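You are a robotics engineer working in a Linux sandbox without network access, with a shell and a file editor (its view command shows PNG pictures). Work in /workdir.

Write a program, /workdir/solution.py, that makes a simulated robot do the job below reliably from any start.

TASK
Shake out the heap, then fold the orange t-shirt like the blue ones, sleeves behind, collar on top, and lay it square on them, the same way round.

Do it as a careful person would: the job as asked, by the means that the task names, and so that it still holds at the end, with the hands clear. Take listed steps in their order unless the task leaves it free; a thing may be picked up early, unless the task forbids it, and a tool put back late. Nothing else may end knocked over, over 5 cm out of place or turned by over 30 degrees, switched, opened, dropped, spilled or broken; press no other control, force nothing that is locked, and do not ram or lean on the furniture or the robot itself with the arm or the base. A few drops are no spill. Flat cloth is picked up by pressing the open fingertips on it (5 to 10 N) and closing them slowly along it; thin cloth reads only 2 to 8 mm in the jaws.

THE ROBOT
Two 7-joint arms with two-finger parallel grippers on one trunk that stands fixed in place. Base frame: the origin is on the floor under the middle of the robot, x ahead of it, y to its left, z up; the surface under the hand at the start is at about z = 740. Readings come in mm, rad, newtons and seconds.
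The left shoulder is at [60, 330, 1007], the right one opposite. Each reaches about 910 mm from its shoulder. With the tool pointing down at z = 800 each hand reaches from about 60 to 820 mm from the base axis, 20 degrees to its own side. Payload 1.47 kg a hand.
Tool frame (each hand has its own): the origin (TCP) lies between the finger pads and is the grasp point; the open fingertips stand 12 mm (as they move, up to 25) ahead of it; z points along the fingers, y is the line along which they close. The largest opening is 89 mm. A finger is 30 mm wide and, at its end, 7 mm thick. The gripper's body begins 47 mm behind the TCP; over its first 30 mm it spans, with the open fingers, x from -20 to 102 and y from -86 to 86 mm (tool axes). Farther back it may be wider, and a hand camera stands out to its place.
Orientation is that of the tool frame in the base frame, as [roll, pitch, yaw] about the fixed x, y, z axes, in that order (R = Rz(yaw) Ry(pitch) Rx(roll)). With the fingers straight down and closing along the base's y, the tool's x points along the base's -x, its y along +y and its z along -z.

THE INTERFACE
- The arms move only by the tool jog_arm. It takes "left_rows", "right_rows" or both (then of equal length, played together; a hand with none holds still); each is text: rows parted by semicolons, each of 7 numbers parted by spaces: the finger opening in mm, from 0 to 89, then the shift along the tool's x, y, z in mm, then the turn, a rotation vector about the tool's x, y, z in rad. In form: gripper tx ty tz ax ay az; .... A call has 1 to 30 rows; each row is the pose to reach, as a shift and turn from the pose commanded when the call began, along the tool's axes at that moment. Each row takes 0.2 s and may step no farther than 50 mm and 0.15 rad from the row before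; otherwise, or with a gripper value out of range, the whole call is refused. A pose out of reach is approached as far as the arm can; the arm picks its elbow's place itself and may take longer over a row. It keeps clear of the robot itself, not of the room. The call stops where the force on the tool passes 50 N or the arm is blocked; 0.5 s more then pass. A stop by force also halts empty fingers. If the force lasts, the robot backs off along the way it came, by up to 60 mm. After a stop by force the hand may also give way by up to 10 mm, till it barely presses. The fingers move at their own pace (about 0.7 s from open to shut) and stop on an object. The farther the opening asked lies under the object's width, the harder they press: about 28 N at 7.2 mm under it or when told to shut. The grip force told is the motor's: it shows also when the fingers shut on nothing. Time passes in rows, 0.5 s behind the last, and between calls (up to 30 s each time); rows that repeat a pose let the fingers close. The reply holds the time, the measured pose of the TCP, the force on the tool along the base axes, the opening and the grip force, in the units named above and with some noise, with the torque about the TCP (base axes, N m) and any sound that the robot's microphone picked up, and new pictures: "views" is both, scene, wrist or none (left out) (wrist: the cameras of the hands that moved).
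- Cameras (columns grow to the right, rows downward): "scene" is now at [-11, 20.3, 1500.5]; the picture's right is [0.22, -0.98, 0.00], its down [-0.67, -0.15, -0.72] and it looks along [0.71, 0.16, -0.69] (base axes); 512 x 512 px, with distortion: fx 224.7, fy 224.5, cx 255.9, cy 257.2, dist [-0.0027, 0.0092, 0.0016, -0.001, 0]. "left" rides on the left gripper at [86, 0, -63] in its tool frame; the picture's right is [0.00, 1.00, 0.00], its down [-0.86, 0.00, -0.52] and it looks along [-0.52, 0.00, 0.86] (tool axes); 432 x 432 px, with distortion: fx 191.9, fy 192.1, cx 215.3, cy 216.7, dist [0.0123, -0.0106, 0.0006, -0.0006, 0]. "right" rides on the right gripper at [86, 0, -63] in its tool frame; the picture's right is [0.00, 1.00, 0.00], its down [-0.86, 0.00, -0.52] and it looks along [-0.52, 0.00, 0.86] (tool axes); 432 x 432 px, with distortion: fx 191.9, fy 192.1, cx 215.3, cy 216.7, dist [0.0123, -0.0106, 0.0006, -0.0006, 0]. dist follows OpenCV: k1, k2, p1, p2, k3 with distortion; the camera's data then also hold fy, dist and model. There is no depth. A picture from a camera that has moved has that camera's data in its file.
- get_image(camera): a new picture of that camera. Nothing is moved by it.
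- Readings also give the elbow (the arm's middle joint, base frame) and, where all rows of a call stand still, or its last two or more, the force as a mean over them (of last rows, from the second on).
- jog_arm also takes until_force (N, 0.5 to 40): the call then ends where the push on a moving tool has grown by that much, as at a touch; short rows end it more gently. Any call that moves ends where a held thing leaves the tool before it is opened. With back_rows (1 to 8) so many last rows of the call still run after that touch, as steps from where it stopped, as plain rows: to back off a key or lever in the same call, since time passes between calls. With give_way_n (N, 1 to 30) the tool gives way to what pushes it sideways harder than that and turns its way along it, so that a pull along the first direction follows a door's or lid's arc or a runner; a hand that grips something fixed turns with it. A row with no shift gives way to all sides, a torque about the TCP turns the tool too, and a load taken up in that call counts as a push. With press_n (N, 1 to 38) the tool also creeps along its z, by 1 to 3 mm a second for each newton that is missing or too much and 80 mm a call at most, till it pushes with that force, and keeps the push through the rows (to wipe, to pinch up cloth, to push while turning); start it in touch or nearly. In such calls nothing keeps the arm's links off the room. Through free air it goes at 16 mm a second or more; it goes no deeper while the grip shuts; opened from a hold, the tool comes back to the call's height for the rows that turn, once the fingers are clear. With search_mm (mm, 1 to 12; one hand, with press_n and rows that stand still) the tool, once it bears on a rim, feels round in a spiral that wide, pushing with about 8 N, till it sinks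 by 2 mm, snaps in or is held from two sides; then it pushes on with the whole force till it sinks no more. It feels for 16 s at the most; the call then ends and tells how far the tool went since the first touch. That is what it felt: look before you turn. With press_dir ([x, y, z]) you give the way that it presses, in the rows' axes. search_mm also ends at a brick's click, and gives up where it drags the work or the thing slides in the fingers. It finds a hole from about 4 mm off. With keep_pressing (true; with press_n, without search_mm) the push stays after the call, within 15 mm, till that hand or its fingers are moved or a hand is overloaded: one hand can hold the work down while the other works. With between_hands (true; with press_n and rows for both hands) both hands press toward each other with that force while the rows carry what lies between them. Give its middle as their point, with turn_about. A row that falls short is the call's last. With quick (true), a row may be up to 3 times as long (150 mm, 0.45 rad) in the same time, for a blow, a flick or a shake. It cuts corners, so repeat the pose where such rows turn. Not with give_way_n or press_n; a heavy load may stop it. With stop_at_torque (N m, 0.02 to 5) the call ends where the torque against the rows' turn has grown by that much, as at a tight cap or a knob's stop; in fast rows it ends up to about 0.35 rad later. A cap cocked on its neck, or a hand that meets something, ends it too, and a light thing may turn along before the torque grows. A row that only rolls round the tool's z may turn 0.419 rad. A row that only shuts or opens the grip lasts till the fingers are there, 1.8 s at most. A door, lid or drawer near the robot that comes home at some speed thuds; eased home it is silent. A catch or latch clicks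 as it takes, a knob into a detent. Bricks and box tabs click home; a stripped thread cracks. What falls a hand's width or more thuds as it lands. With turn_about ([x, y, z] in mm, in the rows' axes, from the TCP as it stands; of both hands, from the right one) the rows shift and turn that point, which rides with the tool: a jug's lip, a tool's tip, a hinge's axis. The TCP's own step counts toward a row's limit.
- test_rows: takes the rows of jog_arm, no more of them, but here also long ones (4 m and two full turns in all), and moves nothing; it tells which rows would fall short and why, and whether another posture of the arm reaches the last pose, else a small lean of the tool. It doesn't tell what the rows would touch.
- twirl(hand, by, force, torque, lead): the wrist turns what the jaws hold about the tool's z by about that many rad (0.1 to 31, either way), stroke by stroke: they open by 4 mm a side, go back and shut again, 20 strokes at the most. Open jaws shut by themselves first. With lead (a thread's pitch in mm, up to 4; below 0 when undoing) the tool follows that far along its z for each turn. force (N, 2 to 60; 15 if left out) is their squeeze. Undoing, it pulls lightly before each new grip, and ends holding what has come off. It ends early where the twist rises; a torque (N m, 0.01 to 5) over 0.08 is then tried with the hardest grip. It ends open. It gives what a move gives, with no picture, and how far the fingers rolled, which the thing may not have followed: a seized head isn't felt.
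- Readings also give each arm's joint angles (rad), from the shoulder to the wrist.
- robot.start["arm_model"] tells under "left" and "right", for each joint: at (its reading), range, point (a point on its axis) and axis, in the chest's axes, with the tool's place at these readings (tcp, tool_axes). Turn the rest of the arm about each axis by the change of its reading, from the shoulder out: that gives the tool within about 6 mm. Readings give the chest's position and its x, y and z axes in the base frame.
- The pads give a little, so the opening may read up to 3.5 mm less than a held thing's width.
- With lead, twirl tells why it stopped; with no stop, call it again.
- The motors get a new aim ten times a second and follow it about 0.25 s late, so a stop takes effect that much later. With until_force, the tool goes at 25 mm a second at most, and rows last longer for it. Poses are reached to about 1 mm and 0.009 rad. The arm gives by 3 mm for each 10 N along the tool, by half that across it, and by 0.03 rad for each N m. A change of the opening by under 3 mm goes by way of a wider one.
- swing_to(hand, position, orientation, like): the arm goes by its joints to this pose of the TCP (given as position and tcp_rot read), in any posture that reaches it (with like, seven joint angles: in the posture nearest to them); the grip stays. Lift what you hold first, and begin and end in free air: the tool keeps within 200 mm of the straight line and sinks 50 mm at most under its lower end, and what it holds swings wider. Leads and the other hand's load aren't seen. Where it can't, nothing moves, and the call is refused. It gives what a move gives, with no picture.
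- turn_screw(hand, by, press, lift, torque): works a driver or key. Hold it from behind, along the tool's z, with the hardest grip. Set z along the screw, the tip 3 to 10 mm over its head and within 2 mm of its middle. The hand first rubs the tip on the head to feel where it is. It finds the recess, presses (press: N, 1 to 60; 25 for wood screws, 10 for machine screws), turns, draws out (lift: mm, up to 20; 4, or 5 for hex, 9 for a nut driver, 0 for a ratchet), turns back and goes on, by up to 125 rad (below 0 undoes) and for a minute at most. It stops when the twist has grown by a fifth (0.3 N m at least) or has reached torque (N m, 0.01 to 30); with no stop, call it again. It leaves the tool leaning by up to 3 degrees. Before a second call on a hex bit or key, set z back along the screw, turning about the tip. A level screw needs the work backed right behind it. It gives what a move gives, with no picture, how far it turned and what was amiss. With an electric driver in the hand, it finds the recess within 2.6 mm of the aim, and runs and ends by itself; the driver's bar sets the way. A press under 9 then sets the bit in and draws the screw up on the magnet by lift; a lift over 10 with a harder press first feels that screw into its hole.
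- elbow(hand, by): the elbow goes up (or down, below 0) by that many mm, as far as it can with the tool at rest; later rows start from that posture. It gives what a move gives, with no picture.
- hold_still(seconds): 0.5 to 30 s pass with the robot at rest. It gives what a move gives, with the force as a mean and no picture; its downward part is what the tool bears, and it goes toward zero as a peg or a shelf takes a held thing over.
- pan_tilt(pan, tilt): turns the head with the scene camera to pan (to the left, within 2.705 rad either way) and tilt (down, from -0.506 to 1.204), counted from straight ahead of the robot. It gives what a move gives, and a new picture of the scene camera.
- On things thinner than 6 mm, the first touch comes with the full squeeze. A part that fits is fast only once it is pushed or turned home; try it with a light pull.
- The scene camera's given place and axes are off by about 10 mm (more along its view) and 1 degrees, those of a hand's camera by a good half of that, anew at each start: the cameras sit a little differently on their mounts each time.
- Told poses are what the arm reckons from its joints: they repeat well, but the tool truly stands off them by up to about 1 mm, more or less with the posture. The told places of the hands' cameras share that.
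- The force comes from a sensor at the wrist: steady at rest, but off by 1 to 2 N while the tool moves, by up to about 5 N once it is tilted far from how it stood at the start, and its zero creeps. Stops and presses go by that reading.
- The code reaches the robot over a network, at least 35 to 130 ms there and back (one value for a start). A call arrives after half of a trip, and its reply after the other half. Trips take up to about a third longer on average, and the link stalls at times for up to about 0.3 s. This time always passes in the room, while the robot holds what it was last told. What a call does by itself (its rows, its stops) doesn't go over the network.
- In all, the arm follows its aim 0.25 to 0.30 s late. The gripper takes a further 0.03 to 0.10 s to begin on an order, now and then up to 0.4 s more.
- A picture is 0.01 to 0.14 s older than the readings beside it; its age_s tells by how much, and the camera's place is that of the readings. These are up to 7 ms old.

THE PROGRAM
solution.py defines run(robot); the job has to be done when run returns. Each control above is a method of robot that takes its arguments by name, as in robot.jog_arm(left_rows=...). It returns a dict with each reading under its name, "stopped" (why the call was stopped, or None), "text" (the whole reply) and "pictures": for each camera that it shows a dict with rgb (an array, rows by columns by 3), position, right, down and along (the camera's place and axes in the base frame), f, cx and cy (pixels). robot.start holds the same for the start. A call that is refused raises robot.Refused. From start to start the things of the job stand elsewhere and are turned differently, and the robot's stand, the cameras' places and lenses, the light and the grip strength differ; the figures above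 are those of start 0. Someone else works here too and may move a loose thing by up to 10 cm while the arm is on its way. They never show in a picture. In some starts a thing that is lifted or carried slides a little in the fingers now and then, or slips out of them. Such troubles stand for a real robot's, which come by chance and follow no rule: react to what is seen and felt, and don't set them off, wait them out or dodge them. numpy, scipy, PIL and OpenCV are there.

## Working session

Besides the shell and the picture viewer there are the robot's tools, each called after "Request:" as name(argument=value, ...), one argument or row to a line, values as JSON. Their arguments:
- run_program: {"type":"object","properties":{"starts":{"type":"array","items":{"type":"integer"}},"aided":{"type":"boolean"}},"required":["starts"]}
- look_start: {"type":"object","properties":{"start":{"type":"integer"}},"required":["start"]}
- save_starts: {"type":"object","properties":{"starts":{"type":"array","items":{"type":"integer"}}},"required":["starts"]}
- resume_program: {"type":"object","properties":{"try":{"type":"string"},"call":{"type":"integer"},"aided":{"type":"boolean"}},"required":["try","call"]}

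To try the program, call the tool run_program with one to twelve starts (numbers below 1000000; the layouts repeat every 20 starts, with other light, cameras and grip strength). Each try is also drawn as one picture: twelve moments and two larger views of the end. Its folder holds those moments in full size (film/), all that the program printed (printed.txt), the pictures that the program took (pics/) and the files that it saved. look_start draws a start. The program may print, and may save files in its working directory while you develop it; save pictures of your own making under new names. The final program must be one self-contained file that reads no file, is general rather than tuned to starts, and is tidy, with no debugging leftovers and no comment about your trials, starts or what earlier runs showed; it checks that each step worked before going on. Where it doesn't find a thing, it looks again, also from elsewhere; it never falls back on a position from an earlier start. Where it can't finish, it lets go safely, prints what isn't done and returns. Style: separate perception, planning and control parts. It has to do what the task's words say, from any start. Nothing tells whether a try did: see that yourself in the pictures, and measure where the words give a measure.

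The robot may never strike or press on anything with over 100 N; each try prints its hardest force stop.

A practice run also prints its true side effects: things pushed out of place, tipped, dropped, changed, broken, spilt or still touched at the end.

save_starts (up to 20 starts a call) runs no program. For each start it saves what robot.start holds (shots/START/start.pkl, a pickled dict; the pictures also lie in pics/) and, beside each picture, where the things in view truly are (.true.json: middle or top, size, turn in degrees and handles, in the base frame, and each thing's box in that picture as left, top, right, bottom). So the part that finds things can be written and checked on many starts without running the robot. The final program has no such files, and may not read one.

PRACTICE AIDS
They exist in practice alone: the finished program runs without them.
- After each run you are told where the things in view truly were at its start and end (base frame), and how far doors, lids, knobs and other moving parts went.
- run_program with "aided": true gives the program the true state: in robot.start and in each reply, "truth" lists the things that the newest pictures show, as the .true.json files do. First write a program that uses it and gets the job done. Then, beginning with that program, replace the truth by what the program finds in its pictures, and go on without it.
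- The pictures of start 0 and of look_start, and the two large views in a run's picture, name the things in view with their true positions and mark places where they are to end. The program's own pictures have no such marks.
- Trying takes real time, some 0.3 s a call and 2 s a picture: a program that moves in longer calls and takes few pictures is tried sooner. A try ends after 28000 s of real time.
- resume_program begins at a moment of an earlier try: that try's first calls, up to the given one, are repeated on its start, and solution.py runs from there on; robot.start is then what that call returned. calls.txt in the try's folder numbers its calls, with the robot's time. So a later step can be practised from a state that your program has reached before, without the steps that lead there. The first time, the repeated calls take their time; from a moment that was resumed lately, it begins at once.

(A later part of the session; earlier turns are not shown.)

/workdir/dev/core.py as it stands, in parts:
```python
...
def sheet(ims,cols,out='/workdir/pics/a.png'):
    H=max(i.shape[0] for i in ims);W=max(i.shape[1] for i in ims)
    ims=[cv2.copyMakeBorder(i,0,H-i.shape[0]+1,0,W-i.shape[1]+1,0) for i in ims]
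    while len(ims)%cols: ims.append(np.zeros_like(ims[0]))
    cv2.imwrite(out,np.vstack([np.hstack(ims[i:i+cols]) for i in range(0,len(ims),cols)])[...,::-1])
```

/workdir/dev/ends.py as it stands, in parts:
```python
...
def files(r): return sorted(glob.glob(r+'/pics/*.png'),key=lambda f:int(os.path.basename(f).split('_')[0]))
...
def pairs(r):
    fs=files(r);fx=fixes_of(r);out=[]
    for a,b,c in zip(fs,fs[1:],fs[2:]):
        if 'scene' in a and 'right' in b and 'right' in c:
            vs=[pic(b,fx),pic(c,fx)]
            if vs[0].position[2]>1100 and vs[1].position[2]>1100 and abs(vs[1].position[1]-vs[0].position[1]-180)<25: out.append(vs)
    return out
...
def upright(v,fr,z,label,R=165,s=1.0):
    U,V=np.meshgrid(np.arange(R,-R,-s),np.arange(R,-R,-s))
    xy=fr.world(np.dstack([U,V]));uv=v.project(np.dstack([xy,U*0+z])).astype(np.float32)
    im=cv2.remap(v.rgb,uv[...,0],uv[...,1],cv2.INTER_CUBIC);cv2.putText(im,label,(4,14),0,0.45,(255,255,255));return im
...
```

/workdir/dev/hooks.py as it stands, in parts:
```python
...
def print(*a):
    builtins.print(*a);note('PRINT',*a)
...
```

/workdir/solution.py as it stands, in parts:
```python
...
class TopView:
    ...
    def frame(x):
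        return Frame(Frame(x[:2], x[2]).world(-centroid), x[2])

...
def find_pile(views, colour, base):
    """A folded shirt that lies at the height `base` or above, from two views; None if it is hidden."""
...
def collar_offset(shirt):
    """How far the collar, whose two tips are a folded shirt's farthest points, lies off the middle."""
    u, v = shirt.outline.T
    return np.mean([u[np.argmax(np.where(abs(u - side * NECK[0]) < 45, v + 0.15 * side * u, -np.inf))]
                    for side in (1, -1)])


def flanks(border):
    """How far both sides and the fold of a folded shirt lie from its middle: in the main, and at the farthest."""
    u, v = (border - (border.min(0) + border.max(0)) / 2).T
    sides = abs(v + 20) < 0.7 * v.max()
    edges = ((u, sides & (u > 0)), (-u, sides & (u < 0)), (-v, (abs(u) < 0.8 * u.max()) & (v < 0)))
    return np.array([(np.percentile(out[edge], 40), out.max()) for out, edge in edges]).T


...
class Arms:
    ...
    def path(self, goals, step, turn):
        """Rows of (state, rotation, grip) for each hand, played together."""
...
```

View /workdir/pics/a.png

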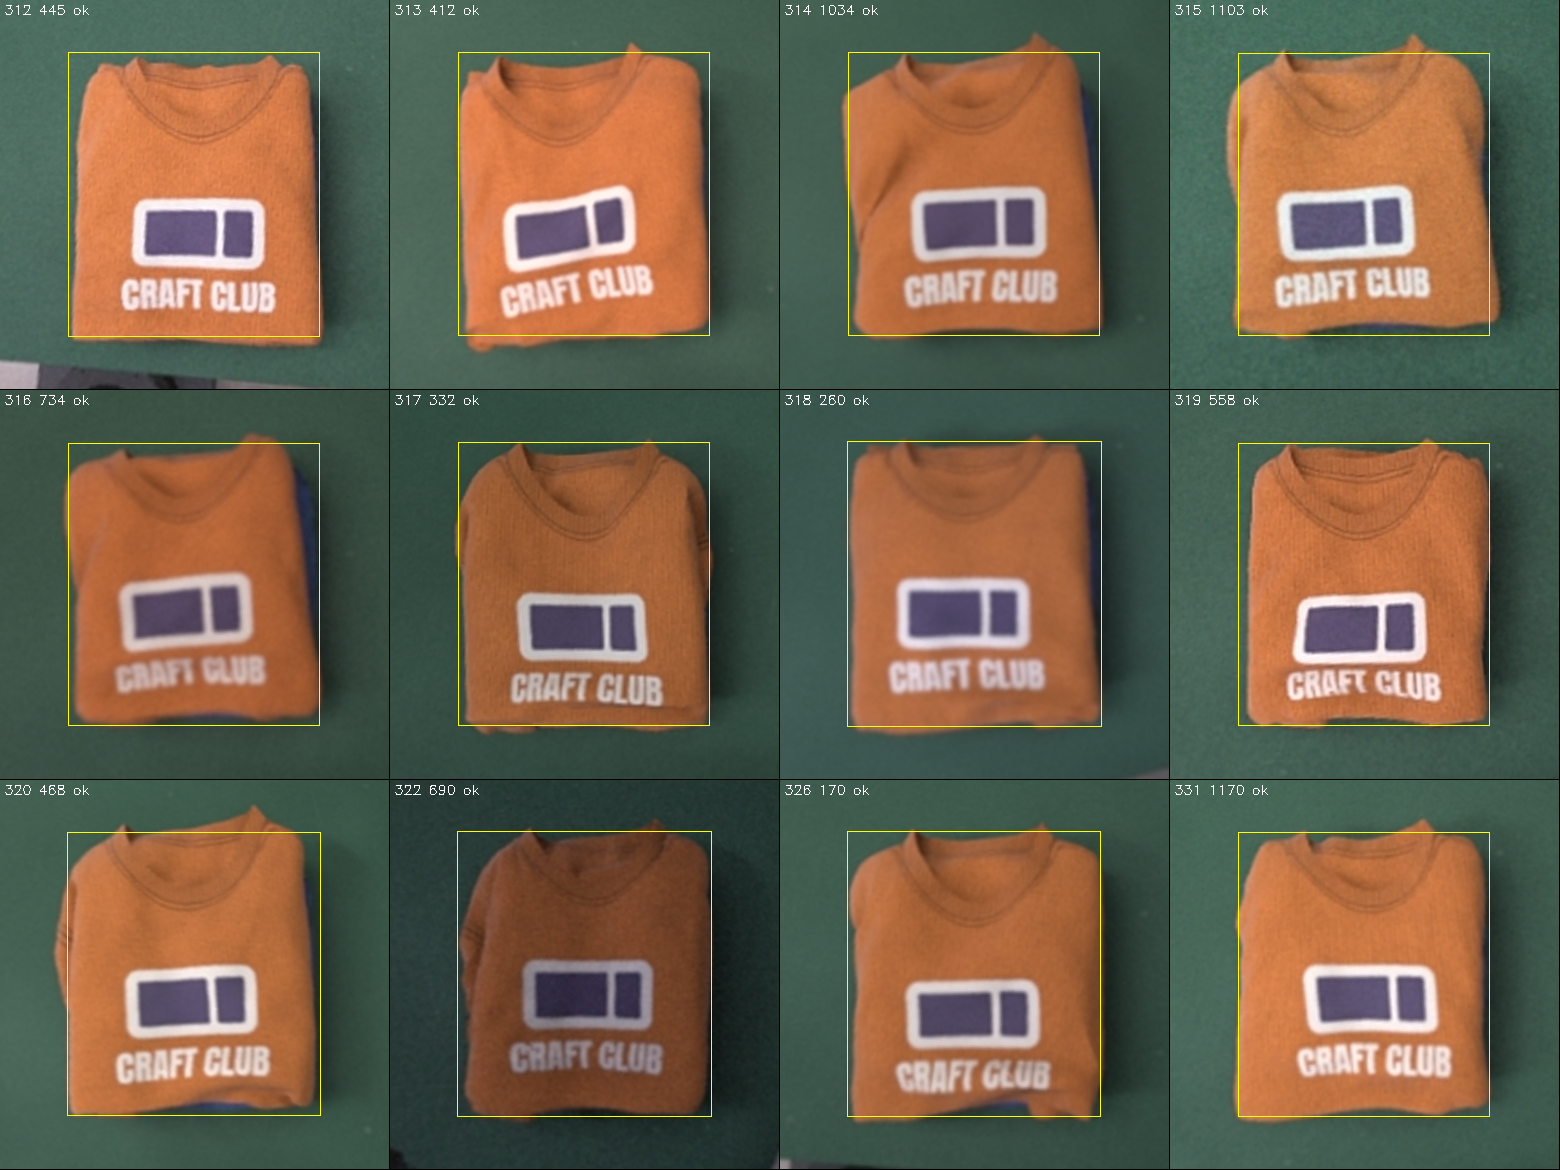

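```bash
cd /workdir/dev; cat > lasts.py <<'E'
from ends import *
ims=[]
for r in sorted(glob.glob('/workdir/runs/060_*')):
    vs=pairs(r)[-1];p=find_pile(vs,is_orange,776);b,f=flanks(p.outline)
    print(r[-3:],vs[0].n,'of',os.path.basename(files(r)[-1]),'size %.0f %.0f stick %.0f collar %.0f yaw %.0f'%(p.width,p.length,(f-b).max(),collar_offset(p),np.degrees(p.frame.angle)-90),'middle',p.frame.origin.round())
    ims.append(cv2.resize(upright(vs[1],p.frame,795,r[-3:]),(260,260)))
    ims.append(cv2.resize(cv2.imread(sorted(glob.glob(r+'/film/*.png'))[-1])[150:430,150:490,::-1],(260,260)))
sheet(ims,6)
E
python3 lasts.py; cat ../runs/060_*/printed.txt | sort | uniq -c | sort -rn; grep -n -i "start 0\|trial\|debug\|TODO" ../solution.py
```

```text
312 445 of 451_right.png size 214 247 stick 8 collar 9 yaw -85 middle [ 458. -343.]
313 426 of 429_right.png size 212 251 stick 5 collar 7 yaw -89 middle [ 645. -328.]
314 1048 of 1051_right.png size 212 252 stick 10 collar -11 yaw -82 middle [ 608. -402.]
315 1118 of 1121_right.png size 222 245 stick 8 collar 0 yaw -95 middle [ 590. -430.]
316 748 of 751_right.png size 208 241 stick 10 collar -10 yaw -101 middle [ 555. -368.]
317 346 of 349_right.png size 216 246 stick 8 collar -3 yaw -108 middle [ 563. -307.]
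318 260 of 266_right.png size 212 247 stick 6 collar 9 yaw -103 middle [ 511. -308.]
319 572 of 575_right.png size 205 245 stick 7 collar 9 yaw -113 middle [ 490. -380.]
320 483 of 486_right.png size 218 250 stick 8 collar -16 yaw -90 middle [ 632. -392.]
322 690 of 696_right.png size 214 250 stick 8 collar -7 yaw -66 middle [ 534. -467.]
326 170 of 176_right.png size 216 251 stick 9 collar -0 yaw -86 middle [ 484. -410.]
331 1184 of 1187_right.png size 216 253 stick 8 collar 1 yaw -113 middle [ 493. -371.]
     14 Setback: the cloth slipped out of the fingers.
      9 Setback: the shirt is not of the size of the blue ones.
      4 Setback: the shirt is not a rectangle.
      3 Setback: the cloth is not where it was.
      2 Setback: the shirt has something sticking out.
      2 Setback: the shirt does not shake out.
      1 Setback: the shirt does not show its collar in the middle.
      1 Setback: the hand could not get over the cloth.
```

View /workdir/pics/a.png

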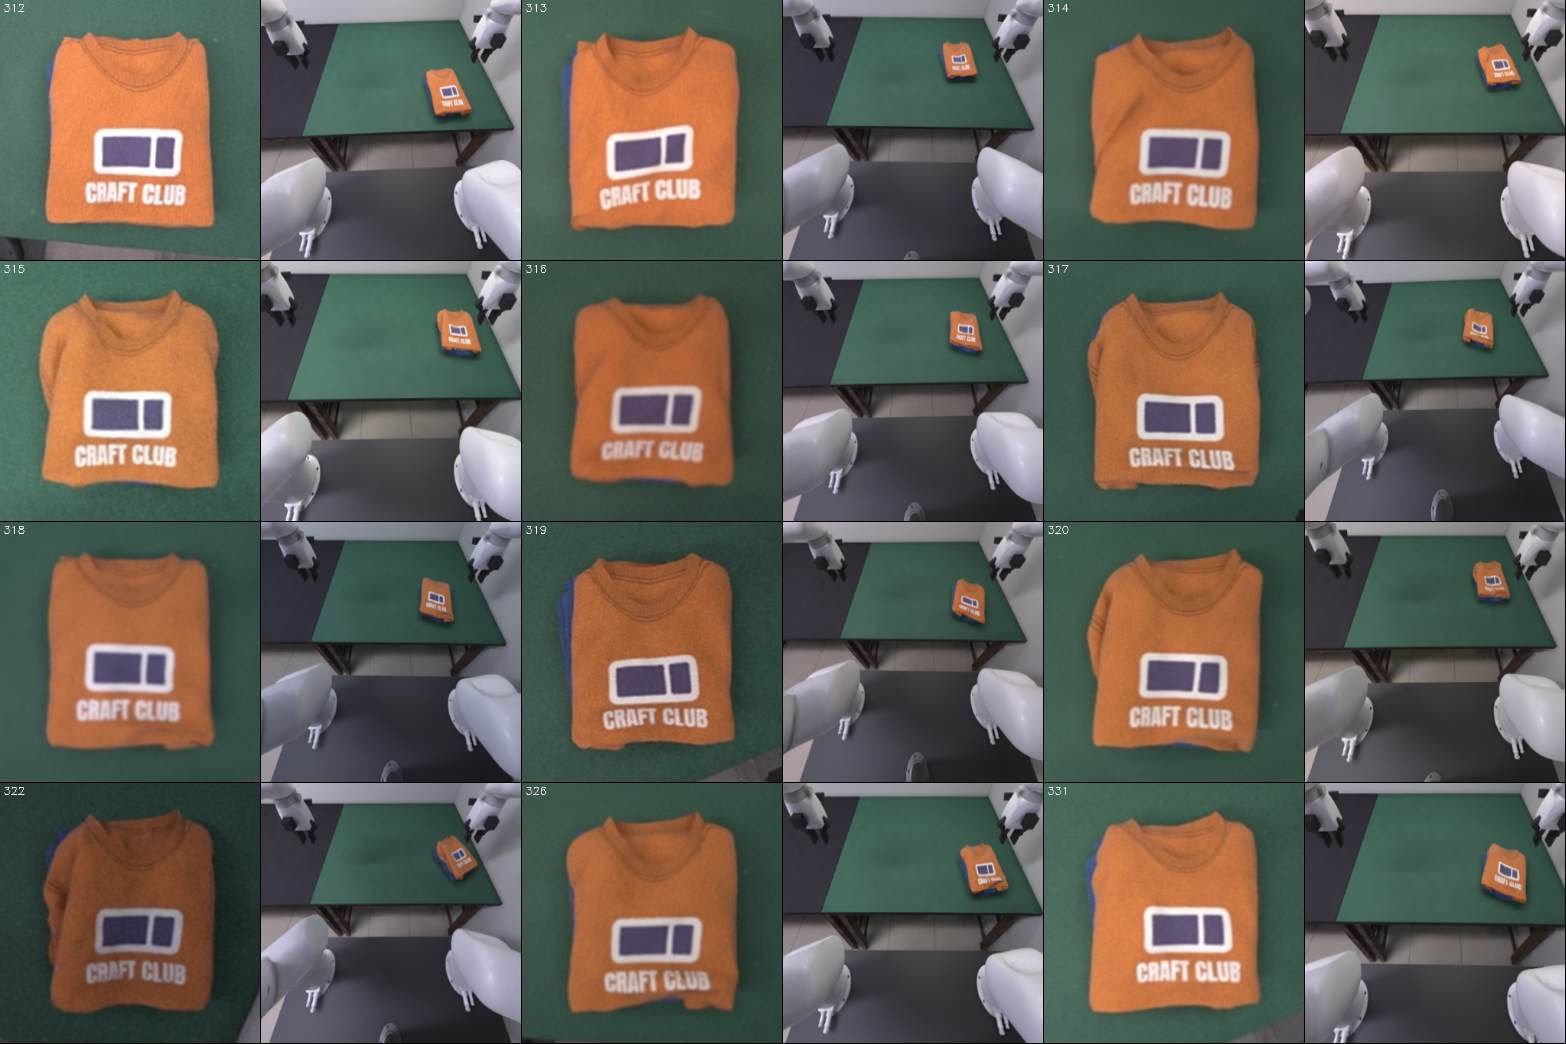

